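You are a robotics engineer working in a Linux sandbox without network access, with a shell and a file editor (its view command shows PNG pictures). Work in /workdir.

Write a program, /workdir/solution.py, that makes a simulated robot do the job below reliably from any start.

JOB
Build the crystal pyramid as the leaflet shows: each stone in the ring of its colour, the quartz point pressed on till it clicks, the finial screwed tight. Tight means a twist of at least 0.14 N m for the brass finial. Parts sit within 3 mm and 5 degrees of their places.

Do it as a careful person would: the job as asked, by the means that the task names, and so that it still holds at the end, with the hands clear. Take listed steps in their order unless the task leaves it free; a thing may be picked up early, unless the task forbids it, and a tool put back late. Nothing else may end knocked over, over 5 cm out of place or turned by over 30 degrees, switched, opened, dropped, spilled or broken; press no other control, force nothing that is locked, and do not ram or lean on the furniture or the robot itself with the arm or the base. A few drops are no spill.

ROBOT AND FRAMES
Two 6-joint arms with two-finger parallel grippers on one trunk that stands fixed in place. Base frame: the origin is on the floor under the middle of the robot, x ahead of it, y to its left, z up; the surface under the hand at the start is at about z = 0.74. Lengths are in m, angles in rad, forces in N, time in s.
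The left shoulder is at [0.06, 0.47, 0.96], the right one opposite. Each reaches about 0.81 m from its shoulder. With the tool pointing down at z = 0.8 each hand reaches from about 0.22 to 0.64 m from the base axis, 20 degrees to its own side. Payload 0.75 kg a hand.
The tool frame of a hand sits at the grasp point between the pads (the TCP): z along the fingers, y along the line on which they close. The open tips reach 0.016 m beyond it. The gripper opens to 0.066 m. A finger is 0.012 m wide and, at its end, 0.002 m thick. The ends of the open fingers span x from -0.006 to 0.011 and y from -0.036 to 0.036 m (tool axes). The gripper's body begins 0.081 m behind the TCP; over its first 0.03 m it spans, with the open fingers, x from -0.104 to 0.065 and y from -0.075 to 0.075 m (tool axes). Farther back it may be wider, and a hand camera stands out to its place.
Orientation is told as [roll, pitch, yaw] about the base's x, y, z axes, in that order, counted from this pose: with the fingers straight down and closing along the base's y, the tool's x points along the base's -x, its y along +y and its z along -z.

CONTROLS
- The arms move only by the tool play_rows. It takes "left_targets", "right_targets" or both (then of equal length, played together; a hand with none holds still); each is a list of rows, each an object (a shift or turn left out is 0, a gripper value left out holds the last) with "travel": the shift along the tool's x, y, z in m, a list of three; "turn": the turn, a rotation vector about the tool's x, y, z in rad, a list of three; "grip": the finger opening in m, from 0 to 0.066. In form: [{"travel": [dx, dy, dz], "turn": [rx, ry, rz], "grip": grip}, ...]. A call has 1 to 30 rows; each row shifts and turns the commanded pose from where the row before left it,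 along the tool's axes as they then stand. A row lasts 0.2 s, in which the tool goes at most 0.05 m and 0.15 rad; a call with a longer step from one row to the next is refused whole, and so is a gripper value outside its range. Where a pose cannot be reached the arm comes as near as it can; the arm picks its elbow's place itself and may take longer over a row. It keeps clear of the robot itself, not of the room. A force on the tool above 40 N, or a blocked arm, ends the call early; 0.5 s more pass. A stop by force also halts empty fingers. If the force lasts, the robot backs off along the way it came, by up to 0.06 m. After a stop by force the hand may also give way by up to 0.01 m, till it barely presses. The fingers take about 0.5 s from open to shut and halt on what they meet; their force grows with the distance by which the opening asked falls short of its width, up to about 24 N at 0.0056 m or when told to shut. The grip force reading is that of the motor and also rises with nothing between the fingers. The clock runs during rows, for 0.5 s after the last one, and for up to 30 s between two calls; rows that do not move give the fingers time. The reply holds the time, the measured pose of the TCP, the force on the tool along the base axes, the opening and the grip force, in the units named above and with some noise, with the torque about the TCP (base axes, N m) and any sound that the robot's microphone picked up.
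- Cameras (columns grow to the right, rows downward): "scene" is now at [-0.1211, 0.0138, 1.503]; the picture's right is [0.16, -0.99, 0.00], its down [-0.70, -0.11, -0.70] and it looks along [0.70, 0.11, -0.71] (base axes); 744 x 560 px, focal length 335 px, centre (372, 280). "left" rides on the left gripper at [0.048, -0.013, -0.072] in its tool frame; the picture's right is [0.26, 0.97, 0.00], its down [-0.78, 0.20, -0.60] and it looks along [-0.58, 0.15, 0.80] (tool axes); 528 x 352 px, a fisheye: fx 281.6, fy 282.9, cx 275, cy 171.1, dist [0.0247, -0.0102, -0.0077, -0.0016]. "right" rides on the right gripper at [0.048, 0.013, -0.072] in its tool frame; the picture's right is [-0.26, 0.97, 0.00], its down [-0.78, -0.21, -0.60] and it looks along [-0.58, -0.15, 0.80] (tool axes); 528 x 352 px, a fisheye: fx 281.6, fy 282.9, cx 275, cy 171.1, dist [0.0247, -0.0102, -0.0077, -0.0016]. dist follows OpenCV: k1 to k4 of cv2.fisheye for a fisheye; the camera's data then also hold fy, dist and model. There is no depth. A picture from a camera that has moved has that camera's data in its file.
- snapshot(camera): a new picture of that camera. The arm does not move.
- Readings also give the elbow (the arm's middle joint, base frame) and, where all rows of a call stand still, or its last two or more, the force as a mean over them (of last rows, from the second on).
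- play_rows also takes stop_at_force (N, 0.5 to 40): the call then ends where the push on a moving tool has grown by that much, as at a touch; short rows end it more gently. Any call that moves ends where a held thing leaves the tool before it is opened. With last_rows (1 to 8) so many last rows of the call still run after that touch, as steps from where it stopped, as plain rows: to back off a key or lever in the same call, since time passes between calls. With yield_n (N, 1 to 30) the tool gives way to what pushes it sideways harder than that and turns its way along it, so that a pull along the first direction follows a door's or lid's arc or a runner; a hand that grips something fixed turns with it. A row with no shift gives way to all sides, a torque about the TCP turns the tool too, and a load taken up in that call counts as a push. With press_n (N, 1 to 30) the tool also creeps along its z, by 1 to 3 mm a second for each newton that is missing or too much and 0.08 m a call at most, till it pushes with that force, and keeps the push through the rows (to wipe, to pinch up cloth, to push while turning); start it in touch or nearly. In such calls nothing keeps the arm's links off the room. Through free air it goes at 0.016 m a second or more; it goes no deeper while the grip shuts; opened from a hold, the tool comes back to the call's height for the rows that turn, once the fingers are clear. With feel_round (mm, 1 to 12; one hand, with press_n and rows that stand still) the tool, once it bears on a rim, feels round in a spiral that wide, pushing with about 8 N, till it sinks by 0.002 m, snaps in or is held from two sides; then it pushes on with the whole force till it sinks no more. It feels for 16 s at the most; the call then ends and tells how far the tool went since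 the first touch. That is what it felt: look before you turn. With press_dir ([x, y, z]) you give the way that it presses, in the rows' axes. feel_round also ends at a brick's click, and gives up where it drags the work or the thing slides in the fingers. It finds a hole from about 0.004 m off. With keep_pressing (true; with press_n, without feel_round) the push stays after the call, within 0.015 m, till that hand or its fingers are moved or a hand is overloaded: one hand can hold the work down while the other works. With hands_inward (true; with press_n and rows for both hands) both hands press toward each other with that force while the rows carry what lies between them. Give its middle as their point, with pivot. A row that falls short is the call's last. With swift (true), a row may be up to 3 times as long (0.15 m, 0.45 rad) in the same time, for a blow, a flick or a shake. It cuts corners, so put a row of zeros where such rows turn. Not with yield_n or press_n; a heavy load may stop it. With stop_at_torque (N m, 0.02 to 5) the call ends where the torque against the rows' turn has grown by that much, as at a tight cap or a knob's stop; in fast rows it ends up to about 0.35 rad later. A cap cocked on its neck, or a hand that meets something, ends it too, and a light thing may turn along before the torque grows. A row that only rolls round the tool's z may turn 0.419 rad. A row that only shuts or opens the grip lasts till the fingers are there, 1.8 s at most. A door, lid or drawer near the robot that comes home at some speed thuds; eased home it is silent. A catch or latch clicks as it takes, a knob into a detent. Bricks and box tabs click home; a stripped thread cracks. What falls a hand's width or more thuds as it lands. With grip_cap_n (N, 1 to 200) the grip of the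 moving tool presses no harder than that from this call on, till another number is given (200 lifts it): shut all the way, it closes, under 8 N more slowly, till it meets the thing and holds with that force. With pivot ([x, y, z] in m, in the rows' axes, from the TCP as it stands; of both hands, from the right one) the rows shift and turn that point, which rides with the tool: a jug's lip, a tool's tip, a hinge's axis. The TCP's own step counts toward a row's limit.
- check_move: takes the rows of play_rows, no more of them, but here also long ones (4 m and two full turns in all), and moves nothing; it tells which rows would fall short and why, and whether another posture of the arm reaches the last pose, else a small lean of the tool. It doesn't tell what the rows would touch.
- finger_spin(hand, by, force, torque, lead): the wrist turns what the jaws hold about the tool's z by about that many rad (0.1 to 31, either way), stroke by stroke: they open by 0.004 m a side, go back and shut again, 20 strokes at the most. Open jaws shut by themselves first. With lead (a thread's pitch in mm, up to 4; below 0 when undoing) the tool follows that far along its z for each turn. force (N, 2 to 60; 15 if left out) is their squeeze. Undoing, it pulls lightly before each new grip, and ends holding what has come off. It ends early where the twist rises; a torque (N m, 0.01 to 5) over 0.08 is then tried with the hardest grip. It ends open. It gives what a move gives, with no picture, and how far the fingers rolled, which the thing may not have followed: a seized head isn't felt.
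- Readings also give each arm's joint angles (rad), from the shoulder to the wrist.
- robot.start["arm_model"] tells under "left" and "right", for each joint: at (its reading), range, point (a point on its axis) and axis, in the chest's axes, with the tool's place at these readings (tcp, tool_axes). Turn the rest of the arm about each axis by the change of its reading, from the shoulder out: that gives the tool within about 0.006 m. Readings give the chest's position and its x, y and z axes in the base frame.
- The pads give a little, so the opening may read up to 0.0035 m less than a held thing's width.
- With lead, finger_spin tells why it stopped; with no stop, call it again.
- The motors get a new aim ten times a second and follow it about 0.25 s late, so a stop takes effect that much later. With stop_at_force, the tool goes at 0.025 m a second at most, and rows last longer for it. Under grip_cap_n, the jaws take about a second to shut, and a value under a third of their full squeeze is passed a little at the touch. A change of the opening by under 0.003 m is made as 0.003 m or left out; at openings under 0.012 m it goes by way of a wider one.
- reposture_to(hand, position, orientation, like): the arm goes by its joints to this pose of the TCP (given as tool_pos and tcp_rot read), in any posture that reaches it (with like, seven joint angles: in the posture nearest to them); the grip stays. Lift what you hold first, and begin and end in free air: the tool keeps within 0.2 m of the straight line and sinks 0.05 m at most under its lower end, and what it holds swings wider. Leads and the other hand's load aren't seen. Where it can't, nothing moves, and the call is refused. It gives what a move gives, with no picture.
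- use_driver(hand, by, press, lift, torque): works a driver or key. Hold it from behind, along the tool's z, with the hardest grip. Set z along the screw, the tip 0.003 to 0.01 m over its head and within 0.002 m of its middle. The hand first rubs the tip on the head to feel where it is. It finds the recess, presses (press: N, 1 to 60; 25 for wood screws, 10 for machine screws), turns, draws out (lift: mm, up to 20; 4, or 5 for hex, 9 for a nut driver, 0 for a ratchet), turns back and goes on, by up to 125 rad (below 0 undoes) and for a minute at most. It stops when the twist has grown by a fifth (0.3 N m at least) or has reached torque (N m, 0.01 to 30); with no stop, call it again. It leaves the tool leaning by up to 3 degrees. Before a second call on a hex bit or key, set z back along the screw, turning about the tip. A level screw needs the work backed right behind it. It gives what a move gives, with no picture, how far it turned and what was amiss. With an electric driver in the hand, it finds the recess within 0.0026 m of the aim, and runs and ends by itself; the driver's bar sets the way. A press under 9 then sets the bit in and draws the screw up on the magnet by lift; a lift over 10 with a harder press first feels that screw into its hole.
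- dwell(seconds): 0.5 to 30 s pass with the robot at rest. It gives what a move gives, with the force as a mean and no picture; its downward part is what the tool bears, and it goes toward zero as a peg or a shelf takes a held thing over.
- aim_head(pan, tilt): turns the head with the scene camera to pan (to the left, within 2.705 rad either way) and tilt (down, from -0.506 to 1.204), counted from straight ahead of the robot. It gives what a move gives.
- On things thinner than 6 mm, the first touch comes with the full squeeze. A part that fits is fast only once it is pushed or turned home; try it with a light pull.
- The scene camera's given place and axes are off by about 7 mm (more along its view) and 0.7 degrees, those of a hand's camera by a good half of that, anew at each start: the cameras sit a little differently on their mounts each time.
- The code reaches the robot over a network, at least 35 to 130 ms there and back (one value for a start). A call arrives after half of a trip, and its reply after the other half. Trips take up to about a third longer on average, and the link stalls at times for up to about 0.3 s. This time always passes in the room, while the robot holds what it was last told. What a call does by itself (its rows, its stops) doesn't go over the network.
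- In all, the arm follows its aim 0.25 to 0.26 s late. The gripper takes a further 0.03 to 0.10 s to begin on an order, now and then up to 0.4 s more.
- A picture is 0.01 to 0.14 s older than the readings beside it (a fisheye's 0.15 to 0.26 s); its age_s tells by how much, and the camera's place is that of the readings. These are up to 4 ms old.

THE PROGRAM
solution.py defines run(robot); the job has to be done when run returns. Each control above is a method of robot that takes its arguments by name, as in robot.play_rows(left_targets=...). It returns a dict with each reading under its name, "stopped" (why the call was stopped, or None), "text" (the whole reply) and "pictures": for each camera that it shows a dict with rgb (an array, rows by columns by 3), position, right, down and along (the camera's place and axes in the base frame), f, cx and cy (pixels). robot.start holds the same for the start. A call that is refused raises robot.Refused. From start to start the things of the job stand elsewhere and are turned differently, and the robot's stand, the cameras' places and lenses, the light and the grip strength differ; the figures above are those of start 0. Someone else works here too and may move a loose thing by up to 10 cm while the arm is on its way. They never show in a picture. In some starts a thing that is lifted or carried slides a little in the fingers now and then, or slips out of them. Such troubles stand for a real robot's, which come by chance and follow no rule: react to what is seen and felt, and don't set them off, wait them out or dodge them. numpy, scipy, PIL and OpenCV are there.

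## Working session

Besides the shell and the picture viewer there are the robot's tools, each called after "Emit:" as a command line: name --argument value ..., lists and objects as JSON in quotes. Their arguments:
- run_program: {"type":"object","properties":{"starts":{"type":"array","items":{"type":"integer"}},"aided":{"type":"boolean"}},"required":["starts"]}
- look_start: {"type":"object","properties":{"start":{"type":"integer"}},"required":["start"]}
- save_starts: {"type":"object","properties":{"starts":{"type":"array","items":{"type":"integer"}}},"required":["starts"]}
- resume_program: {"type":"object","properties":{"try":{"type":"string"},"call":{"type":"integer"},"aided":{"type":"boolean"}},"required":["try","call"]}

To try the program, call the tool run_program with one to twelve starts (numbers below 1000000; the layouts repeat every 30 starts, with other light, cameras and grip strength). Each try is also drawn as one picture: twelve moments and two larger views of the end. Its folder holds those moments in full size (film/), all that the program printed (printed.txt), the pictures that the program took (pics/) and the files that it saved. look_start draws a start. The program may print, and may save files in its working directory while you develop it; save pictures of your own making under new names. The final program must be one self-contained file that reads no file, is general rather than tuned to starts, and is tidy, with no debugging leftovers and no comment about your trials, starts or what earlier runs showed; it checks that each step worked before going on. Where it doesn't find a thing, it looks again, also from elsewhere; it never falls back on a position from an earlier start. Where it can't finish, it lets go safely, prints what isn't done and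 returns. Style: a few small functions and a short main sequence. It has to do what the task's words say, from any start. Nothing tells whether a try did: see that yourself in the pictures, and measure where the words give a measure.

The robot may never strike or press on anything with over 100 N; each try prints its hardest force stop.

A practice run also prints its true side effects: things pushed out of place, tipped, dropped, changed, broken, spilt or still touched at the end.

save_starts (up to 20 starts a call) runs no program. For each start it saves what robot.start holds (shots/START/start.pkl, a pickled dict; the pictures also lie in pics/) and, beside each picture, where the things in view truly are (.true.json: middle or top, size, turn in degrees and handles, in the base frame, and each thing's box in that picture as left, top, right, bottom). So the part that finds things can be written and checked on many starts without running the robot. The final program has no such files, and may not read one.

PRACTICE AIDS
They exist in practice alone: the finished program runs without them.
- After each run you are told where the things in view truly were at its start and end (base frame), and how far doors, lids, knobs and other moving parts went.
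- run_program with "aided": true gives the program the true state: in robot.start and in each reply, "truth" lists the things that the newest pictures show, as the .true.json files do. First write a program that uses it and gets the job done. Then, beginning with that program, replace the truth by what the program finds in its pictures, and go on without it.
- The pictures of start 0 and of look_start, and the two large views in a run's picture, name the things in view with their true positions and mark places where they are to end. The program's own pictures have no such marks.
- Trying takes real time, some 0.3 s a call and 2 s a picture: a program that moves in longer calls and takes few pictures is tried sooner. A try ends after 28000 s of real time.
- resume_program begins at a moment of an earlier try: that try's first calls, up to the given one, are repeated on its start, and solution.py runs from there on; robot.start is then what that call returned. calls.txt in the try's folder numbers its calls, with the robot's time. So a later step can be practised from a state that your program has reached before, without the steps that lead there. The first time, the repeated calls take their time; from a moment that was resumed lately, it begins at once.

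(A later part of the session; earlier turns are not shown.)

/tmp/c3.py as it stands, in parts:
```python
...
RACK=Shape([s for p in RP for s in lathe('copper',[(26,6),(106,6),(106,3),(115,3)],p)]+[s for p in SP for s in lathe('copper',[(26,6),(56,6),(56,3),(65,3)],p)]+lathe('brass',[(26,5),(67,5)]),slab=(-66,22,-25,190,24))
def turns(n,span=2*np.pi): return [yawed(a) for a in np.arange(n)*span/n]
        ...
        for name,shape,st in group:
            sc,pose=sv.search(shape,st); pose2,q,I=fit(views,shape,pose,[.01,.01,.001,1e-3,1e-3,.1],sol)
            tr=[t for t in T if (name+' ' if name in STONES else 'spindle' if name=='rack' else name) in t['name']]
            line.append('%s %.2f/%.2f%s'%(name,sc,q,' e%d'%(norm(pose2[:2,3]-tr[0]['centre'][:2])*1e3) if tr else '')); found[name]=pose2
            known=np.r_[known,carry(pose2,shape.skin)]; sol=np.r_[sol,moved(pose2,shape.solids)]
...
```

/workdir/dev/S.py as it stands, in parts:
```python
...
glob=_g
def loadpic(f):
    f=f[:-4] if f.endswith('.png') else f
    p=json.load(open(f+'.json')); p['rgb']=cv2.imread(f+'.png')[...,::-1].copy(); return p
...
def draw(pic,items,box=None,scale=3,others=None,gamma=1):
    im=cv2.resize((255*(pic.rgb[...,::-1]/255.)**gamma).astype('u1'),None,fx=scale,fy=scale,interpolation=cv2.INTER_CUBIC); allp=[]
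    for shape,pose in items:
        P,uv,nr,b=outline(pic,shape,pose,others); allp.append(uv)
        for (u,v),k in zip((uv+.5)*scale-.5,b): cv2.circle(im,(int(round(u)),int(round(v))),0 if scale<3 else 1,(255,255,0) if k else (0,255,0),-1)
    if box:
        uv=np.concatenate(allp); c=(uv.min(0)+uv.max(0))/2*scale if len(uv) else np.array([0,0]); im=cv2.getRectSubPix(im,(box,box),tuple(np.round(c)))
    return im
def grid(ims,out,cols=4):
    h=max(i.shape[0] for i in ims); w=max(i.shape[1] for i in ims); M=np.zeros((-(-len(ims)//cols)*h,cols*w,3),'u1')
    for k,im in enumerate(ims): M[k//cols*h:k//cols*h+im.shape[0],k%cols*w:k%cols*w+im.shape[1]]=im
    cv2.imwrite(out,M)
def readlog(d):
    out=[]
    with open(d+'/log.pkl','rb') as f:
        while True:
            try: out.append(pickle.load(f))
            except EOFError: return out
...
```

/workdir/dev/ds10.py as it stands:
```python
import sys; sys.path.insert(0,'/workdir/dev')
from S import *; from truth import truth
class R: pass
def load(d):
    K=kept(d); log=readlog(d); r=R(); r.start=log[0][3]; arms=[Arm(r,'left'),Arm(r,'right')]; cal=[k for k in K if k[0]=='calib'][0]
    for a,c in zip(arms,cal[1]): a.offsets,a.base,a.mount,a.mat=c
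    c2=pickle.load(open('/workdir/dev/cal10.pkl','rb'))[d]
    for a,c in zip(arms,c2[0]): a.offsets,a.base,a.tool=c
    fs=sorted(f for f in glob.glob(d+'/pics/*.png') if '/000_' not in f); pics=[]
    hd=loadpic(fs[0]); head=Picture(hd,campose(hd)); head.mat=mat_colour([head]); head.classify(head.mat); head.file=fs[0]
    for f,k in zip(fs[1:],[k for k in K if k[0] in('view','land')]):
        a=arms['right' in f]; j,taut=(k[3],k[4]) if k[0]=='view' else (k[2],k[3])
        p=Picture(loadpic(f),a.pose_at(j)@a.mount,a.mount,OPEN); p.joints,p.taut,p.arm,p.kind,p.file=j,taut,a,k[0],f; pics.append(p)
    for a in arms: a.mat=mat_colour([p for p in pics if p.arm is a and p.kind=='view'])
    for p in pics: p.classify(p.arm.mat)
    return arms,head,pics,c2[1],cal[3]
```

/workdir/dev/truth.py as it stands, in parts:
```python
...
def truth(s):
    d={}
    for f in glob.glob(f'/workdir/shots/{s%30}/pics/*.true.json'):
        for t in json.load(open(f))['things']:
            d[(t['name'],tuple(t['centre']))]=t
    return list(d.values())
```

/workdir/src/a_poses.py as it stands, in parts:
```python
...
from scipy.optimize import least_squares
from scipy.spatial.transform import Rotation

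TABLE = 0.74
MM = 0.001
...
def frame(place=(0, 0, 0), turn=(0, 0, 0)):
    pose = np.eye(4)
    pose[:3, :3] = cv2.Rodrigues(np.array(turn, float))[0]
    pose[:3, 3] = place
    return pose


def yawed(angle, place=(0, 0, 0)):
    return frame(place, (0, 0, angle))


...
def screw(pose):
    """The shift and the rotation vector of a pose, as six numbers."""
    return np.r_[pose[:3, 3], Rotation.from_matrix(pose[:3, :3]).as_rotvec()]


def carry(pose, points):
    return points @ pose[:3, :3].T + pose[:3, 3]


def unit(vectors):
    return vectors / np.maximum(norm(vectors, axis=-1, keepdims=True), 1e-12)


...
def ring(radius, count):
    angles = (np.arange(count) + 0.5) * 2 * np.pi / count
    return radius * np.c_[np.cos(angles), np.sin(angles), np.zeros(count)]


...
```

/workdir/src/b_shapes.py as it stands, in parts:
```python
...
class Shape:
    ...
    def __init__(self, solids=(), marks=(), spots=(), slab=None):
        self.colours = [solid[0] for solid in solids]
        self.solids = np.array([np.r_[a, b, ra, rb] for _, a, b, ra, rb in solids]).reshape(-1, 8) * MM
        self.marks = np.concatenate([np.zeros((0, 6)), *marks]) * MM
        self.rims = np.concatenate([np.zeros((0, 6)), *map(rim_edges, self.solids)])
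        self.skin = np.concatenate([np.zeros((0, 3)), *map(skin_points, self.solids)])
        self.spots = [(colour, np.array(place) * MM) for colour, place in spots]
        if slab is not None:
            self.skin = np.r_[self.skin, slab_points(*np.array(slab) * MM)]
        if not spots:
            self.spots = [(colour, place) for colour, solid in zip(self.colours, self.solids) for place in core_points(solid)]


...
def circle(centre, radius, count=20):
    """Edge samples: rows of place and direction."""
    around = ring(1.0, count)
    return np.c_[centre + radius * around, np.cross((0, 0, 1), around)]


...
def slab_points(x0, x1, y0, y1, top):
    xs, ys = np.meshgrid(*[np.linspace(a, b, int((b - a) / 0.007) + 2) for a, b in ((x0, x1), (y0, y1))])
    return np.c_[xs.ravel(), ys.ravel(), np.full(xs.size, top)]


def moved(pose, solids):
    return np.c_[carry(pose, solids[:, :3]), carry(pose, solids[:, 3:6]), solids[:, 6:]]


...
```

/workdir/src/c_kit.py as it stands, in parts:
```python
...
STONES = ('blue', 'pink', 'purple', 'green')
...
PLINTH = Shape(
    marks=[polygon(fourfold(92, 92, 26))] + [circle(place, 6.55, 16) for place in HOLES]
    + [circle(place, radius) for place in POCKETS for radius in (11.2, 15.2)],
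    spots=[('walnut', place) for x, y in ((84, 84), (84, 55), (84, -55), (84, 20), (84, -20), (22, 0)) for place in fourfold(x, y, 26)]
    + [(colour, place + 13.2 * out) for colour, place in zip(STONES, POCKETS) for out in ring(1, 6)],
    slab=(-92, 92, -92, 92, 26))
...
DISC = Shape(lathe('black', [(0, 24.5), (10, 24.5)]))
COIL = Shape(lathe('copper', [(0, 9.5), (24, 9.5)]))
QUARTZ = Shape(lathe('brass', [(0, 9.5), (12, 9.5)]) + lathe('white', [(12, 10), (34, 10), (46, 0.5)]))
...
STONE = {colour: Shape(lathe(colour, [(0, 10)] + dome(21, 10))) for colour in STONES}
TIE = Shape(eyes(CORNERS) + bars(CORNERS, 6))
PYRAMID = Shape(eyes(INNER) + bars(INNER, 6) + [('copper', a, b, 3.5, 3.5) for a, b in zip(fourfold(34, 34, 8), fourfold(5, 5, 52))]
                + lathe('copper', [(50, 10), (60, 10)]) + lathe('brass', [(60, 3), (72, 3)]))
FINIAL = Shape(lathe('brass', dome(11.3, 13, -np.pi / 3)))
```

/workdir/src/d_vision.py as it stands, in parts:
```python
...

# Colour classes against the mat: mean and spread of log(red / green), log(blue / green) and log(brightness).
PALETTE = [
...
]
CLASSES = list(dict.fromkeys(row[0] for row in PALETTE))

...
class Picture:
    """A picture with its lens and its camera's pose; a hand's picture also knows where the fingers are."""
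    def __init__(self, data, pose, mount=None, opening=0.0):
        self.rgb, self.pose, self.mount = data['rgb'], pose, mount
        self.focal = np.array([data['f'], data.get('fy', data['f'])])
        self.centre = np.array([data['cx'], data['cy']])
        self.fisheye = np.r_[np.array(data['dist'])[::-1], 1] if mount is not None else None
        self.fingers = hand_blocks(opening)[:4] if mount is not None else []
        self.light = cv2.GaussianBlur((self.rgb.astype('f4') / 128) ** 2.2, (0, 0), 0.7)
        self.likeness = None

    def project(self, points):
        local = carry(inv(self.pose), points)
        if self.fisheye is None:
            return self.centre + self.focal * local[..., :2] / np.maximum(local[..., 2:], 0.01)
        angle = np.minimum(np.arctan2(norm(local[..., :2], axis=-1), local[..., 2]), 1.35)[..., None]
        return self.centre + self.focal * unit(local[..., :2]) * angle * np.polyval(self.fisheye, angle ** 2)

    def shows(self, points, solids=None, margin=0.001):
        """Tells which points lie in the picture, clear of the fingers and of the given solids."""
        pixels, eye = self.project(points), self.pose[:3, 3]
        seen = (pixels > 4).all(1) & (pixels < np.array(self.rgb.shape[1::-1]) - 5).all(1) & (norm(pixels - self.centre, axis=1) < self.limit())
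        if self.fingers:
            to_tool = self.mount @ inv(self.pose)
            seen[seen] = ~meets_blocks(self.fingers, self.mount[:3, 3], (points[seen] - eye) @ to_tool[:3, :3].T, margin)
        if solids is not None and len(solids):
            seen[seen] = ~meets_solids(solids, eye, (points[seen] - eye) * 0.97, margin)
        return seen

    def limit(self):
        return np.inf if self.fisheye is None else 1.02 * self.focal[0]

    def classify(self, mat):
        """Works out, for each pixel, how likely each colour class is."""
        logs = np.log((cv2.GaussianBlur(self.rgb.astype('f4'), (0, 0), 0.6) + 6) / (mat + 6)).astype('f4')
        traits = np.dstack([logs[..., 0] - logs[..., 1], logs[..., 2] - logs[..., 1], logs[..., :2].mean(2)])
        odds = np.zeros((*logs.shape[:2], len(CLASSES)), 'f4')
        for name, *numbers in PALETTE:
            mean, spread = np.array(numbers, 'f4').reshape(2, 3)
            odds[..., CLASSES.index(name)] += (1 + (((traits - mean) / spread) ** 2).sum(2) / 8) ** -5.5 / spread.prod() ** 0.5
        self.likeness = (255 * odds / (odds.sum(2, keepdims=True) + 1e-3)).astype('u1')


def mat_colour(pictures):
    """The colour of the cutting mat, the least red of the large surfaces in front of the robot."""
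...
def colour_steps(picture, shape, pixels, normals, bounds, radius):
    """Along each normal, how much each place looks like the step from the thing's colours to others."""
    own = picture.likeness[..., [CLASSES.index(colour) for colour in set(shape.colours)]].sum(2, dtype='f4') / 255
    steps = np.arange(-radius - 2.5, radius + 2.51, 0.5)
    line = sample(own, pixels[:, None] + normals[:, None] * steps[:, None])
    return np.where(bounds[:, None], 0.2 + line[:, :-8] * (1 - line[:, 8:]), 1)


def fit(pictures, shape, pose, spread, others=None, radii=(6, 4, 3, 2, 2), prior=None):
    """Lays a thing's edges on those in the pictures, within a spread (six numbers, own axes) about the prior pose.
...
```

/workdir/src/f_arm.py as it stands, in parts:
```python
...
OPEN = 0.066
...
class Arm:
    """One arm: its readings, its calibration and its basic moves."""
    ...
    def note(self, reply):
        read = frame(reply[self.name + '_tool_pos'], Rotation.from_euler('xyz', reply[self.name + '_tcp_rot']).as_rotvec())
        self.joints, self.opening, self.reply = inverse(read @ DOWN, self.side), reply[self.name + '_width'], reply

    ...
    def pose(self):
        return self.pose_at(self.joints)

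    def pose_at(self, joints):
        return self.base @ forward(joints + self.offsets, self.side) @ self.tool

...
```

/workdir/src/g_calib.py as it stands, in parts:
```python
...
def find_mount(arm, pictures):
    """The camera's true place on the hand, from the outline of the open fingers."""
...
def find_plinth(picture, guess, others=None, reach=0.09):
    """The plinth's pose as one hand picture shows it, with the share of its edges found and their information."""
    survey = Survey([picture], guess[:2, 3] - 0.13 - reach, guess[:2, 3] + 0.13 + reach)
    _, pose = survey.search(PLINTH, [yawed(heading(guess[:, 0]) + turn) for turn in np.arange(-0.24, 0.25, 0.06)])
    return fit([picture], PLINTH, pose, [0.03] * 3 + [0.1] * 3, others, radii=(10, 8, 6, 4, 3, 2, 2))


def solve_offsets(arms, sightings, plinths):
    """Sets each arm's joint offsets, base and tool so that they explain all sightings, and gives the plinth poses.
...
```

```bash
cd /workdir && python3 - <<'E'
p='src/d_vision.py'; s=open(p).read()
i=s.index('# Colour classes'); j=s.index('CLASSES =')
s=s[:i]+'''# Colour classes against the mat: mean and spread of log(red / blue), log(red * blue / green ** 2) and log(brightness).
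PALETTE = [
    ('mat', 0.00, 0.00, -0.03, 0.04, 0.025, 0.14), ('mat', 0.05, 0.00, -0.45, 0.07, 0.035, 0.25),
    ('wood', 0.34, -0.03, 0.15, 0.05, 0.03, 0.10), ('wood', 0.49, -0.03, -0.15, 0.09, 0.035, 0.18),
    ('walnut', 0.44, 0.15, -0.52, 0.10, 0.04, 0.14), ('walnut', 0.40, 0.12, -1.10, 0.15, 0.06, 0.35),
    ('black', 0.00, 0.10, -1.40, 0.16, 0.08, 0.45), ('white', -0.04, 0.12, 0.05, 0.05, 0.03, 0.25),
    ('copper', 0.50, 0.12, -0.10, 0.16, 0.05, 0.20), ('copper', 0.76, 0.16, -0.41, 0.11, 0.04, 0.20),
    ('copper', 1.00, 0.11, -0.62, 0.16, 0.06, 0.25),
    ('brass', 0.64, -0.29, 0.00, 0.18, 0.10, 0.22), ('brass', 1.12, -0.53, -0.42, 0.18, 0.08, 0.22),
    ('blue', -0.88, 0.39, -1.08, 0.18, 0.06, 0.32), ('blue', -0.59, 0.48, -0.62, 0.16, 0.07, 0.18),
    ('pink', 0.25, 0.56, -0.10, 0.07, 0.09, 0.28), ('purple', -0.22, 0.98, -0.60, 0.09, 0.14, 0.30),
    ('green', -0.13, -0.58, -0.40, 0.10, 0.12, 0.15), ('green', -0.27, -0.88, -0.92, 0.09, 0.12, 0.28),
]
# From afar, thin copper and the wound disc blend into other browns.
BLENDS = {'copper': ('copper', 'walnut'), 'black': ('black', 'copper', 'walnut')}
'''+s[j:]
s=s.replace("traits = np.dstack([logs[..., 0] - logs[..., 1], logs[..., 2] - logs[..., 1], logs[..., :2].mean(2)])","traits = logs @ np.array([[1, 1, 0.5], [0, -2, 0.5], [-1, 1, 0]], 'f4')")
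s=s.replace('''    def limit(self):
        return np.inf if self.fisheye is None else 1.02 * self.focal[0]
''','''    def clear_pixels(self):
        """The pixels that lie inside the lens's circle and clear of the fingers, as ones."""
        height, width = self.rgb.shape[:2]
        if self.fisheye is None:
            return np.ones((height, width), 'f4')
        spots = (np.mgrid[1.5:width:4, 1.5:height:4].T.reshape(-1, 2) - self.centre) / self.focal
        angles = np.linspace(0, 1.35, 50)
        angle = np.interp(norm(spots, axis=1), angles * np.polyval(self.fisheye, angles ** 2), angles)[:, None]
        clear = self.shows(carry(self.pose, 0.2 * np.c_[unit(spots) * np.sin(angle), np.cos(angle)]), margin=0.002)
        return cv2.resize(clear.reshape(-1, len(np.arange(1.5, width, 4))).astype('f4'), (width, height))

    def like(self, names):
        return self.likeness[..., [CLASSES.index(name) for name in names]].sum(2, dtype='f4') / 255
''')
s=s.replace("(norm(pixels - self.centre, axis=1) < self.limit())","(norm(pixels - self.centre, axis=1) < self.circle)")
s=s.replace("        self.fingers = hand","        self.circle = 1.02 * data['f'] if mount is not None else np.inf\n        self.fingers = hand")
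s=s.replace("    own = picture.likeness[..., [CLASSES.index(colour) for colour in set(shape.colours)]].sum(2, dtype='f4') / 255\n","    own = picture.like(set(shape.colours))\n")
open(p,'w').write(s)
E
cat > src/e_survey.py <<'E'
class Survey:
    """The colours that several pictures show over a patch of the table, layer by layer."""
    CELL = 0.002

    def __init__(self, pictures, low, high, known=()):
        counts = np.ceil((np.array(high) - low) / self.CELL / 4).astype(int)
        self.grid = low + self.CELL * np.indices(4 * counts).transpose(1, 2, 0)
        self.coarse = self.grid[::4, ::4] + 1.5 * self.CELL
        self.views, self.layers = [(picture, self.cover(picture, known)) for picture in pictures], {}

    @staticmethod
    def cover(picture, known):
        """The pixels of a picture that neither the fingers nor a known thing hide."""
        free = picture.clear_pixels()
        if len(known):
            sizes = 0.005 * picture.focal[0] / norm(known - picture.pose[:3, 3], axis=1)
            for (u, v), size in zip(picture.project(known).round().astype(int).tolist(), np.ceil(sizes).astype(int).tolist()):
                cv2.circle(free, (u, v), size, 0, -1)
        return free

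    def layer(self, level, names):
        """At one height, the mean likeness to some colour classes, and where anything was seen."""
        if (level, names) not in self.layers:
            points = np.dstack([self.coarse, np.full(self.coarse.shape[:2], TABLE + 0.005 * level)])
            total = np.zeros(self.grid.shape, 'f4')
            for picture, free in self.views:
                where = np.dstack([picture.project(points), 1 / norm(points - picture.pose[:3, 3], axis=2)]).astype('f4')
                u, v, nearness = cv2.split(cv2.resize(where, None, fx=4, fy=4))
                total += cv2.remap(np.dstack([picture.like(names) * free, free]), u, v, cv2.INTER_LINEAR) * nearness[..., None]
            self.layers[level, names] = total / (total[..., 1:] + 0.05)
        return self.layers[level, names]

    def gather(self, probes):
        """For each cell, the mean likeness at probes (classes, place) set about it."""
        sums = np.zeros(self.grid.shape, 'f4')
        for names, place in probes:
            shifts = [round(x / self.CELL) for x in place[:2]]
            target = tuple(slice(max(-k, 0), max(n - max(k, 0), 0)) for k, n in zip(shifts, sums.shape))
            source = tuple(slice(max(k, 0), max(n + min(k, 0), 0)) for k, n in zip(shifts, sums.shape))
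            sums[target] += self.layer(round(place[2] / 0.005), names)[source]
        return sums[..., 0] / (sums[..., 1] + 0.1 * len(probes))

    def search(self, shape, stances, count=1):
        """The likeliest places of a thing that rests in one of the stances, as pairs of score and pose."""
        best, choice = np.zeros(self.grid.shape[:2], 'f4'), np.zeros(self.grid.shape[:2], int)
        for number, stance in enumerate(stances):
            own = self.gather([(BLENDS.get(colour, (colour,)), carry(stance, place)) for colour, place in shape.spots])
            around = self.gather([(('mat', 'wood'), place) for place in halo(carry(stance, shape.skin))])
            score = cv2.GaussianBlur(own * (0.1 + around), (0, 0), 1)
            choice[score > best] = number
            best = np.maximum(best, score)
        for _ in range(count):
            cell = np.unravel_index(best.argmax(), best.shape)
            yield best[cell], frame((*self.grid[cell], TABLE)) @ stances[choice[cell]]
            best[norm(self.grid - self.grid[cell], axis=2) < 0.025] = 0


def halo(points):
    """Places on the table just outside the convex footprint of some points."""
    corners = cv2.convexHull(points[:, :2].astype('f4'))[:, 0].astype(float)
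    middle, directions = corners.mean(0), ring(1, 16)[:, :2]
    sides = unit(np.roll(corners, -1, 0) - corners) @ np.array([[0, -1], [1, 0]])
    reach = (((corners - middle) * sides).sum(1) + 0.008) / np.maximum(directions @ sides.T, 1e-6)
    return np.c_[middle + directions * reach.min(1)[:, None], np.zeros(16)]


E
sed -i 's/    _, pose = survey.search(PLINTH, \(.*\))$/    _, pose = next(survey.search(PLINTH, \1))/' src/g_calib.py; grep -n "survey.search" src/g_calib.py
python3 - <<'E'
s=open('/tmp/c3.py').read()
s=s.replace("sc,pose=sv.search(shape,st); pose2,q,I=fit(views,shape,pose,[.01,.01,.001,1e-3,1e-3,.1],sol)","C=list(sv.search(shape,st,2)); sc,pose=C[0]; pose2,q,I=fit(views,shape,pose,[.01,.01,.001,1e-3,1e-3,.1],sol)")
s=s.replace("'%s %.2f/%.2f%s'%(name,sc,q,","'%s %d(%d)/%d%s'%(name[:3],sc*100,C[1][0]*100,q*100,")
open('/tmp/c3.py','w').write(s)
E
python3 /tmp/c3.py
```

```text
42:    _, pose = next(survey.search(PLINTH, [yawed(heading(guess[:, 0]) + turn) for turn in np.arange(-0.24, 0.25, 0.06)]))
30 9 rac 68(57)/83 e2 | tie 61(52)/71 | pyr 69(50)/58 | dis 73(71)/92 e3 | blu 53(20)/81 e3 | pin 66(44)/79 e3 | pur 57(28)/96 e1 | gre 70(12)/87 e2 | qua 44(34)/58 | fin 71(43)/69 | coi 65(56)/84 e2
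32 11 rac 62(47)/79 e4 | tie 64(55)/18 | pyr 64(51)/62 | dis 74(70)/24 e276 | blu 67(23)/92 e4 | pin 64(16)/71 e3 | pur 60(21)/93 e4 | gre 72(29)/88 e3 | qua 53(42)/60 | fin 70(40)/53 | coi 71(59)/79 e2
35 9 rac 70(57)/78 e3 | tie 65(62)/18 | pyr 67(56)/57 | dis 76(72)/95 e2 | blu 58(44)/94 e3 | pin 66(21)/79 e3 | pur 51(38)/90 e2 | gre 71(66)/85 e2 | qua 57(33)/58 | fin 69(50)/55 | coi 66(62)/71 e2
36 10 rac 70(54)/64 e5 | tie 68(52)/56 | pyr 65(49)/60 | dis 76(70)/87 e4 | blu 67(26)/73 e5 | pin 57(47)/70 e8 | pur 47(24)/74 e6 | gre 69(63)/82 e5 | qua 33(31)/59 | fin 67(42)/62 | coi 69(53)/73 e3
37 10 rac 68(56)/78 e4 | tie 58(57)/22 | pyr 60(46)/55 | dis 73(68)/21 e113 | blu 69(27)/96 e3 | pin 58(42)/81 e3 | pur 67(17)/81 e4 | gre 66(61)/89 e5 | qua 48(27)/75 | fin 58(45)/77 | coi 66(64)/86 e4
39 10 rac 67(50)/82 e5 | tie 61(58)/23 | pyr 59(55)/65 | dis 70(70)/29 e432 | blu 66(39)/88 e5 | pin 69(27)/82 e2 | pur 54(18)/89 e4 | gre 64(26)/91 e4 | qua 41(36)/65 | fin 72(48)/71 | coi 71(63)/86 e4
44 9 rac 66(54)/75 e5 | tie 65(64)/20 | pyr 73(51)/67 | dis 76(74)/93 e4 | blu 61(30)/83 e4 | pin 68(27)/76 e3 | pur 65(31)/77 e3 | gre 70(28)/85 e6 | qua 53(31)/61 | fin 71(29)/54 | coi 72(65)/83 e3
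51 9 rac 65(54)/75 e7 | tie 63(62)/77 | pyr 67(57)/67 | dis 76(71)/92 e4 | blu 63(20)/97 e8 | pin 62(51)/78 e5 | pur 48(40)/91 e5 | gre 69(40)/97 e4 | qua 51(33)/62 | fin 61(46)/55 | coi 67(53)/87 e8
54 8 rac 70(62)/80 e6 | tie 71(71)/24 | pyr 68(63)/59 | dis 78(76)/83 e5 | blu 62(25)/97 e6 | pin 57(48)/81 e6 | pur 66(8)/92 e5 | gre 69(66)/88 e5 | qua 52(30)/59 | fin 67(30)/71 | coi 71(62)/96 e5
59 9 rac 64(50)/72 e9 | tie 64(62)/78 | pyr 64(54)/60 | dis 78(68)/93 e5 | blu 69(26)/92 e7 | pin 52(44)/72 e10 | pur 52(13)/92 e4 | gre 70(36)/93 e7 | qua 43(40)/54 | fin 64(34)/64 | coi 69(51)/89 e8
```

```bash
cd /workdir && python3 - <<'E'
p='src/e_survey.py'; s=open(p).read()
i=s.index('def halo')
s=s[:i]+'''def halo(points):
    """Places on the table just clear of the footprint of some points."""
    (x0, y0), (x1, y1) = points[:, :2].min(0) - 0.012, points[:, :2].max(0) + 0.012
    places = slab_points(x0, x1, y0, y1, 0)
    gaps = KDTree(points[:, :2]).query(places[:, :2])[0]
    places = places[(gaps > 0.006) & (gaps < 0.014)]
    return places[np.random.RandomState(0).permutation(len(places))[:28]]


'''
s=s.replace("own * (0.1 + around)","own * (0.1 + around) ** 2")
open(p,'w').write(s)
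p='src/a_poses.py'; s=open(p).read()
s=s.replace("from scipy.spatial.transform","from scipy.spatial import KDTree\nfrom scipy.spatial.transform")
open(p,'w').write(s)
s=open('/tmp/c3.py').read()
s=s.replace("'%s %d(%d)/%d%s'%(name[:3],sc*100,C[1][0]*100,q*100,","'%s %d(%d%s)/%d%s'%(name[:3],sc*100,C[1][0]*100,'@%d,%d'%tuple((C[1][1][:2,3]-(found['rack'][0,3] if found else 0,0))*100) if C[1][0]>.75*sc else '',q*100,")
open('/tmp/c3.py','w').write(s)
E
python3 /tmp/c3.py
```

```text
30 10 rac 65(50@47,24)/83 e2 | tie 41(40@-10,2)/71 | pyr 47(45@-13,0)/58 | dis 44(41@0,-3)/37 e660 | blu 43(17)/81 e3 | pin 57(41)/79 e3 | pur 42(24)/96 e1 | gre 55(10)/87 e2 | qua 36(31@6,-21)/58 | fin 63(38)/67 | coi 60(50@4,16)/36 e208
32 11 rac 57(39)/79 e4 | tie 40(40@-11,8)/69 | pyr 45(44@-18,5)/62 | dis 44(44@-5,17)/9 e517 | blu 51(17)/92 e4 | pin 48(12)/71 e3 | pur 45(15)/93 e4 | gre 59(27)/88 e3 | qua 47(38@12,-7)/60 | fin 59(36)/54 | coi 61(51@-5,1)/75 e2
35 11 rac 65(50@52,16)/78 e3 | tie 47(43@-8,2)/69 | pyr 45(38@-5,-1)/57 | dis 45(43@0,9)/17 e153 | blu 48(42@-16,40)/94 e3 | pin 55(19)/79 e3 | pur 38(33@-7,46)/90 e2 | gre 59(58@24,-34)/85 e2 | qua 47(28)/57 | fin 59(38)/55 | coi 61(50@-3,-6)/73 e2
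36 11 rac 65(51@53,16)/64 e5 | tie 52(36)/56 | pyr 48(38@-11,-5)/60 | dis 43(42@0,7)/20 e315 | blu 55(22)/73 e5 | pin 38(37@4,26)/69 e8 | pur 34(17)/74 e6 | gre 55(50@23,-35)/82 e5 | qua 30(26@-25,-31)/60 | fin 58(33)/62 | coi 56(55@6,-8)/32 e46
37 11 rac 66(40)/79 e4 | tie 49(41@-7,4)/64 | pyr 41(39@-13,1)/55 | dis 40(38@0,13)/25 e323 | blu 58(25)/96 e3 | pin 45(36@-7,43)/81 e3 | pur 53(15)/81 e4 | gre 52(48@5,24)/34 e623 | qua 43(21)/75 | fin 40(39@-20,57)/77 | coi 56(50@-8,23)/45 e274
39 11 rac 62(45)/82 e5 | tie 42(42@-18,20)/27 | pyr 45(39@-25,25)/19 | dis 48(48@-22,-4)/24 e223 | blu 50(30)/89 e5 | pin 55(23)/82 e2 | pur 36(12)/89 e4 | gre 50(23)/91 e4 | qua 34(32@10,2)/25 | fin 42(40@-27,57)/23 | coi 60(59@0,8)/42 e114
44 10 rac 58(45@53,35)/75 e5 | tie 57(48@-1,15)/74 | pyr 50(45@-7,12)/66 | dis 42(42@5,24)/21 e214 | blu 46(23)/84 e4 | pin 57(22)/76 e3 | pur 53(27)/77 e3 | gre 58(19)/85 e6 | qua 45(27)/60 | fin 62(26)/53 | coi 62(61@-16,33)/38 e327
51 11 rac 60(48@53,17)/75 e7 | tie 49(47@-14,-7)/77 | pyr 47(45@-17,-11)/67 | dis 42(41@-11,-50)/26 e323 | blu 48(17)/97 e8 | pin 44(42@5,22)/78 e5 | pur 37(26)/90 e4 | gre 56(31)/97 e4 | qua 44(28)/63 | fin 44(40@-22,56)/55 | coi 55(50@2,-1)/39 e120
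54 11 rac 63(52@54,35)/80 e6 | tie 58(50@-1,8)/62 | pyr 55(46@-6,14)/59 | dis 42(42@5,19)/19 e467 | blu 53(24)/97 e6 | pin 46(46@-16,50)/81 e6 | pur 55(7)/92 e5 | gre 59(58@23,-24)/88 e5 | qua 45(24)/59 | fin 56(25)/69 | coi 57(55@5,20)/95 e5
59 10 rac 58(43)/73 e9 | tie 52(40@-7,11)/78 | pyr 47(39@-12,11)/60 | dis 43(41@-11,-40)/28 e493 | blu 55(22)/92 e7 | pin 39(35@-10,54)/74 e10 | pur 35(12)/92 e4 | gre 55(29)/93 e7 | qua 36(35@13,0)/54 | fin 50(17)/65 | coi 55(39)/87 e8
```

```bash
cd /workdir && python3 - <<'E'
p='src/e_survey.py'; s=open(p).read()
s=s.replace("total / (total[..., 1:] + 0.05)","total / (total[..., 1:] + 1)")
s=s.replace("return sums[..., 0] / (sums[..., 1] + 0.1 * len(probes))","return sums[..., 0] / (sums[..., 1] + doubt * (len(probes) - sums[..., 1]))")
s=s.replace("def gather(self, probes):","def gather(self, probes, doubt):").replace('''set about it."""''','''set about it; unseen ones count against it by the doubt."""''')
s=s.replace("for colour, place in shape.spots])","for colour, place in shape.spots], 0.8)").replace("halo(carry(stance, shape.skin))])","halo(carry(stance, shape.skin))], 0.3)")
s=s.replace("own * (0.1 + around) ** 2","own * (0.1 + around)")
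open(p,'w').write(s)
p='src/b_shapes.py'; s=open(p).read()
s=s.replace("self.skin = np.r_[self.skin, slab_points(*np.array(slab) * MM)]","self.skin = np.r_[self.skin, block_points(*np.array(slab) * MM)]")
s=s.replace('''def moved(''','''def block_points(x0, x1, y0, y1, top):
    lid = slab_points(x0, x1, y0, y1, top)
    rim = lid[np.isin(lid[:, 0], (x0, x1)) | np.isin(lid[:, 1], (y0, y1))]
    return np.concatenate([lid] + [rim * (1, 1, share) for share in (0.1, 0.4, 0.7)])


def moved(''')
open(p,'w').write(s)
E
python3 /tmp/c3.py
```

```text
30 12 rac 84(65@48,24)/83 e2 | tie 61(43)/72 | pyr 72(37)/58 | dis 62(55@-11,-50)/92 e3 | blu 65(22)/81 e3 | pin 75(47)/79 e3 | pur 64(30)/96 e1 | gre 80(8)/87 e2 | qua 51(36)/58 | fin 76(43)/69 | coi 74(54)/83 e2
32 12 rac 79(56)/79 e4 | tie 62(35)/69 | pyr 67(37)/62 | dis 57(52@7,26)/21 e530 | blu 75(24)/92 e4 | pin 74(17)/71 e3 | pur 69(23)/93 e4 | gre 84(33)/88 e3 | qua 62(45)/60 | fin 83(41)/53 | coi 82(50)/76 e2
35 12 rac 82(63@53,24)/78 e3 | tie 67(37)/69 | pyr 69(38)/56 | dis 58(54@-25,6)/95 e2 | blu 64(47)/94 e3 | pin 79(24)/79 e3 | pur 50(35)/90 e2 | gre 83(57)/85 e2 | qua 63(37)/57 | fin 83(47)/55 | coi 78(54)/73 e2
36 12 rac 77(60@53,16)/64 e5 | tie 71(37)/56 | pyr 69(39)/60 | dis 62(60@6,-8)/86 e4 | blu 74(27)/73 e5 | pin 50(38@4,26)/69 e8 | pur 51(26)/74 e6 | gre 71(54@23,-35)/82 e5 | qua 36(33@-25,-32)/60 | fin 71(35)/63 | coi 79(51)/73 e3
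37 11 rac 83(57)/79 e4 | tie 66(35)/64 | pyr 64(36)/55 | dis 55(51@-2,-48)/30 e12 | blu 79(30)/96 e3 | pin 57(39)/81 e3 | pur 78(20)/81 e4 | gre 68(58@25,-34)/88 e5 | qua 49(29)/75 | fin 57(44@-20,58)/77 | coi 76(53)/86 e4
39 10 rac 85(61)/82 e5 | tie 55(33)/86 | pyr 59(35)/65 | dis 57(56@0,-3)/22 e129 | blu 62(31)/88 e5 | pin 76(28)/82 e2 | pur 62(21)/90 e4 | gre 75(28)/91 e4 | qua 38(38@10,3)/22 | fin 72(54)/71 | coi 83(51)/86 e4
44 9 rac 79(63@53,34)/75 e5 | tie 69(36)/74 | pyr 56(34)/66 | dis 64(58@-16,34)/93 e4 | blu 67(31)/84 e4 | pin 80(29)/76 e3 | pur 71(31)/77 e3 | gre 82(24)/85 e6 | qua 53(38)/60 | fin 83(27)/53 | coi 82(56)/83 e3
51 9 rac 77(60@53,16)/75 e7 | tie 69(46)/77 | pyr 70(40)/67 | dis 57(55@-11,-50)/92 e4 | blu 73(23)/97 e8 | pin 61(46@6,23)/78 e5 | pur 31(26@4,27)/91 e6 | gre 73(35)/97 e4 | qua 59(36)/62 | fin 69(46)/55 | coi 77(57)/87 e8
54 9 rac 77(64@54,35)/80 e6 | tie 77(37)/62 | pyr 69(39)/59 | dis 61(59@-18,28)/83 e5 | blu 64(27)/97 e6 | pin 57(45@-16,50)/81 e6 | pur 79(9)/92 e5 | gre 80(59)/88 e5 | qua 60(32)/59 | fin 70(33)/69 | coi 79(50)/96 e5
59 9 rac 78(56)/72 e9 | tie 50(36)/78 | pyr 55(34)/60 | dis 59(57@-23,32)/23 e510 | blu 77(28)/92 e7 | pin 57(46@-11,51)/73 e10 | pur 58(18)/92 e4 | gre 78(38)/93 e7 | qua 48(42@13,11)/54 | fin 68(33)/65 | coi 80(53)/89 e8
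```

```bash
cd /workdir && cat > dev/ds7.py <<'E'
import sys,os; sys.path.insert(0,'/workdir/dev')
from S import *; from truth import truth
class R: pass
def load7(d='runs/007_start21'):
    log=readlog(d); r=R(); r.start=log[0][3]; arms=[Arm(r,'left'),Arm(r,'right')]; s=int(d.split('start')[1])
    fs=sorted(f for f in glob.glob(d+'/pics/*.png') if '/000_' not in f); pics=[]; k=0
    for n,name,kw,o in log:
        if name=='snapshot':
            f=fs[k]; k+=1; a=arms['right' in f]
            if a.opening>.06: p=Picture(loadpic(f),a.pose@a.mount,a.mount,OPEN); p.joints,p.arm,p.file=a.joints,a,f; pics.append(p)
        elif 'left_tool_pos' in o:
            for a in arms: a.note(o)
    tp=[t for t in truth(s) if 'plinth' in t['name']][0]; P=yawed(np.radians(tp['yaw']+90),(*tp['centre'][:2],TABLE))
    for a in arms:
        own=[p for p in pics if p.arm is a]; a.mount=find_mount(a,own)
        for p in own: p.mount=a.mount; p.pose=a.pose_at(p.joints)@a.mount
        a.mat=mat_colour(own)
        for p in own: p.classify(a.mat)
    sight=[]; todo=pics; pls=[P]
    for rnd in range(3):
        left=[]
        for p in todo:
            a=p.arm; p.pose=a.pose_at(p.joints)@a.mount
            if p.shows(carry(P,PLINTH.marks[:,:3])).mean()<.3: continue
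            pose,q,I=find_plinth(p,pls[0],reach=.03)
            if q>.65: sight.append((a,p.joints,0,inv(p.pose)@pose,I))
            else: left.append(p)
        pls=solve_offsets(arms,sight,[P]); todo=left
    for p in pics: p.pose=p.arm.pose_at(p.joints)@p.arm.mount
    print(len(sight),np.array([screw(inv(a.pose_at(j)@a.mount@Z)@pls[0]) for a,j,k,Z,I in sight]).std(0)*1e3)
    return arms,pics,pls[0]
E
cat > /tmp/c7.py <<'E'
import sys; sys.path.insert(0,'/workdir/dev')
from ds7 import *
exec(''.join(open('/tmp/c3.py').readlines()[2:5]))
arms,pics,P=load7(); known=carry(P,PLINTH.skin); found={}; sol=np.zeros((0,8))
for group in ([('rack',RACK,turns(1))],[('tie',TIE,turns(24,np.pi/2)),('pyr',PYRAMID,turns(12,np.pi/2))],[(c,STONE[c],turns(1)) for c in STONES]+[('finial',FINIAL,turns(1)),('coil',COIL,turns(1))],[('disc',DISC,turns(1)),('quartz',QUARTZ,turns(1))]):
    sv=Survey(pics,(0.15,-0.55),(0.78,0.62),known)
    for name,shape,st in group:
        C=[(sc,*fit(pics,shape,pose,[.01,.01,.001,1e-3,1e-3,.1],sol)) for sc,pose in sv.search(shape,st,3)]; sc,pose,q,I=max(C,key=lambda c:c[0]*c[2]); found[name]=pose; print(name,round(float(sc),2),round(q,2),pose[:3,3]*1e3)
        known=np.r_[known,carry(pose,shape.skin)]; sol=np.r_[sol,moved(pose,shape.solids)]
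for p in pics: p.arm=p.arm.side
pickle.dump((pics,P,found),open('/tmp/d7.pkl','wb')) if 0 else None
pickle.dump(([p.__dict__ for p in pics],P,found),open('/tmp/d7.pkl','wb'))
E
python3 /tmp/c7.py
cat > dev/ov.py <<'E'
import sys; sys.path.insert(0,'/workdir/dev')
from S import *
def loadd7():
    D,P,found=pickle.load(open('/tmp/d7.pkl','rb')); pics=[]
    for d in D: p=Picture.__new__(Picture); p.__dict__=d; pics.append(p)
    return pics,P,found
def tiles(pics,shape,pose,n=3,size=380,zoom=None):
    c=carry(pose,shape.skin); mid=c.mean(0); rad=norm(c-mid,axis=1).max()
    order=sorted([p for p in pics if p.shows(c).mean()>.9],key=lambda p:norm(p.pose[:3,3]-mid))[:n]; out=[]
    for p in order:
        q=fit([p],shape,pose,[.002,.002,.0005,.004,.004,.01],radii=(4,3,2,2))[0]; px=rad*282/norm(p.pose[:3,3]-mid); sc=zoom or max(int(size/2.3/px),2)
        out.append(draw(p,[(shape,q)],size,sc,gamma=.8))
    return out
E
cat > /tmp/c8.py <<'E'
import sys; sys.path.insert(0,'/workdir/dev')
from ov import *
pics,P,F=loadd7(); ims=[]
for n,sh in [('quartz',QUARTZ),('finial',FINIAL),('coil',COIL),('disc',DISC),('green',STONE['green'])]: ims+=tiles(pics,sh,F[n],3)
grid(ims,'/tmp/a.png',5)
E
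python3 /tmp/c8.py
```

```text
6 [0.14 0.29 0.28 0.92 1.4  1.02]
rack 0.84 0.37 [532.82 213.89 739.2 ]
tie 0.79 0.53 [ 502.65 -328.03  741.03]
pyr 0.69 0.49 [ 323.98 -309.48  740.36]
blue 0.76 0.52 [581.59 119.92 739.31]
pink 0.75 0.35 [607.69 256.94 740.55]
purple 0.66 0.4 [581.29 303.35 741.63]
green 0.85 0.57 [338.27 248.21 738.77]
finial 0.58 0.46 [230.1  -86.32 742.42]
coil 0.67 0.42 [560.41 -11.22 739.46]
disc 0.58 0.28 [336.03 183.37 738.95]
quartz 0.6 0.41 [541.26  38.39 737.98]
```

View /tmp/a.png

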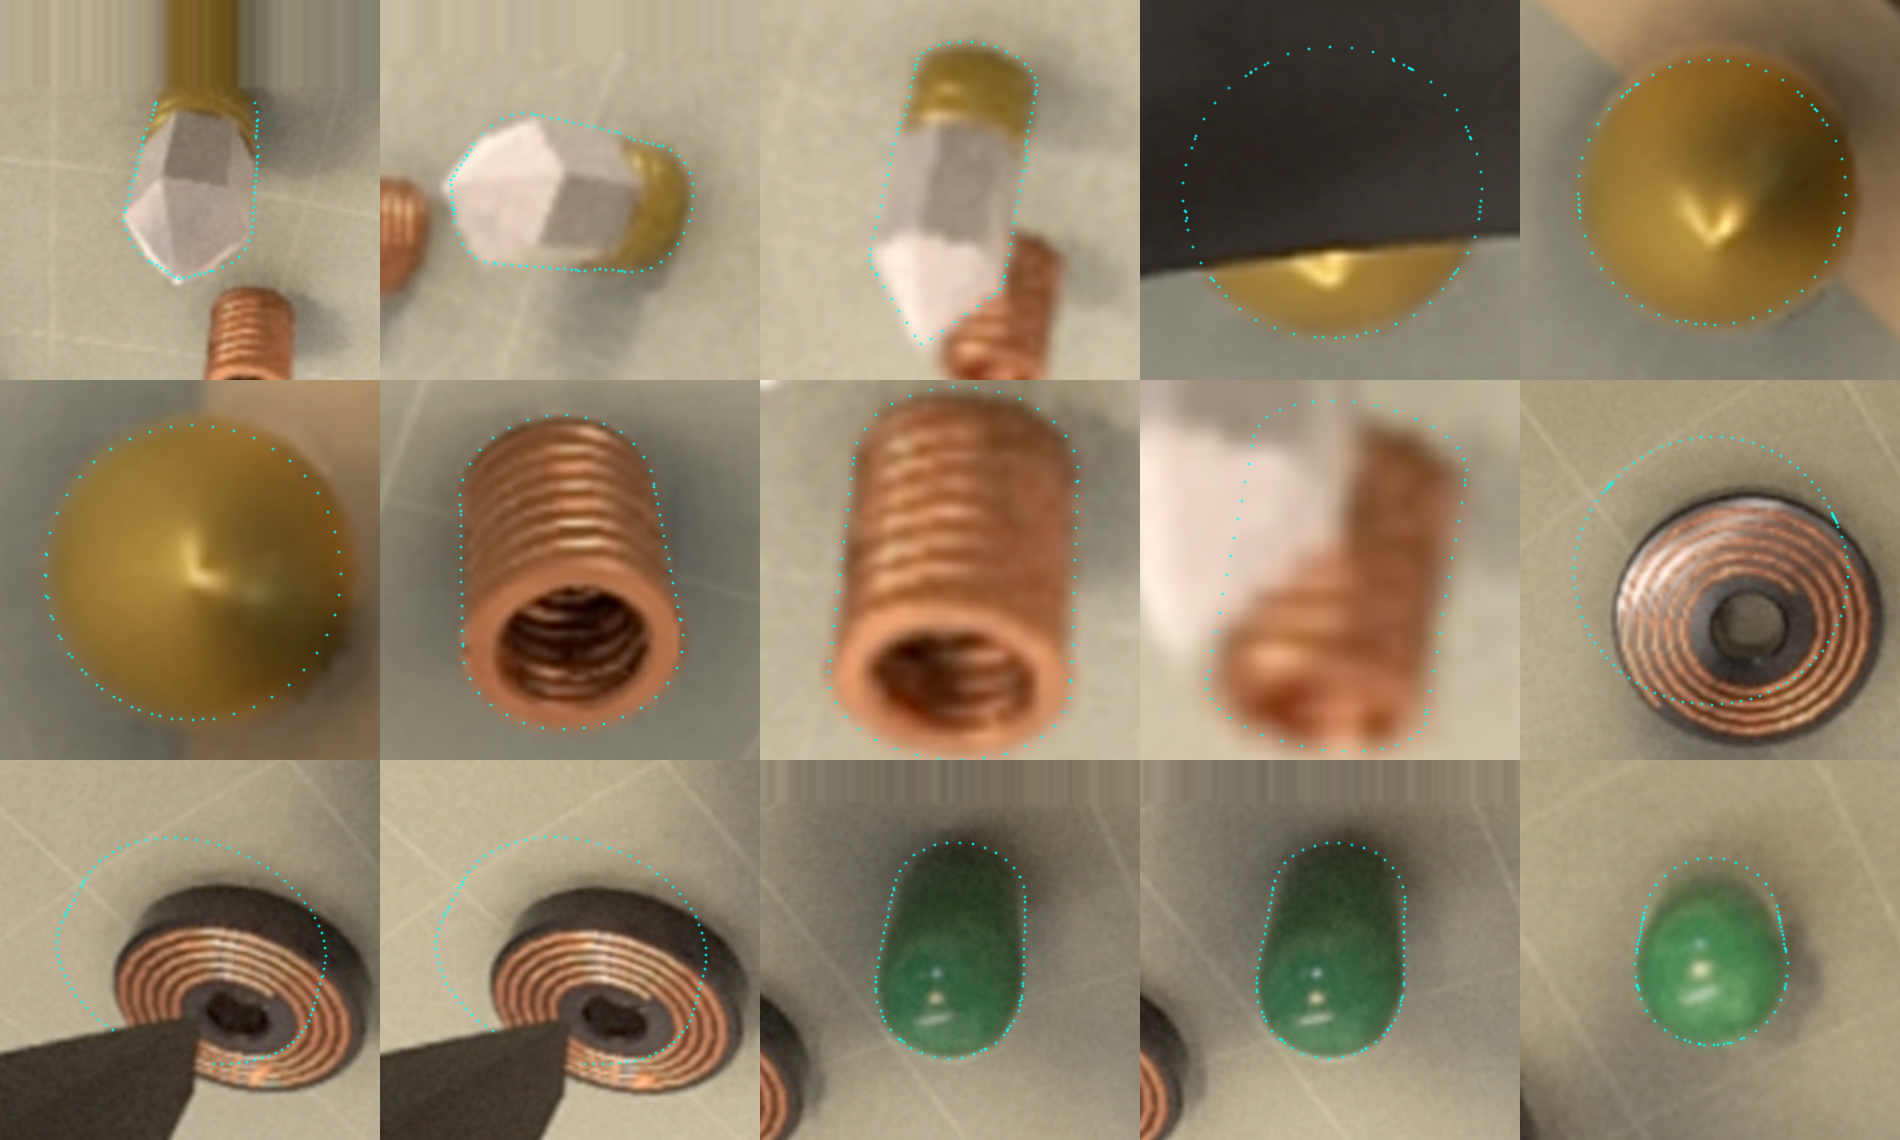

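```bash
cd /workdir && cat > /tmp/c8.py <<'E'
import sys; sys.path.insert(0,'/workdir/dev')
from ov import *
exec(''.join(open('/tmp/c3.py').readlines()[2:5]))
pics,P,F=loadd7(); ims=[]
def one(f,sh,pose,sc,size=640):
    p=[p for p in pics if f in p.file][0]; q=fit([p],sh,pose,[.004,.004,.002,.01,.01,.02],radii=(6,4,3,2,2))[0]; return draw(p,[(sh,q)],size,sc,gamma=.8)
ims=[one('045_',PYRAMID,F['pyr'],3),one('048_',PYRAMID,F['pyr'],3),one('056_',PYRAMID,F['pyr'],6),one('077_',TIE,F['tie'],2)]
c=carry(F['rack'],RACK.skin); o=sorted([p for p in pics if p.shows(c).mean()>.6],key=lambda p:norm(p.pose[:3,3]-c.mean(0))); print([p.file[-12:] for p in o])
ims+=[one(p.file,RACK,F['rack'],3) for p in o[:2]]
grid(ims,'/tmp/a.png',3)
E
python3 /tmp/c8.py
```

```text
['123_left.png', '121_left.png', '130_left.png', '53_right.png']
```

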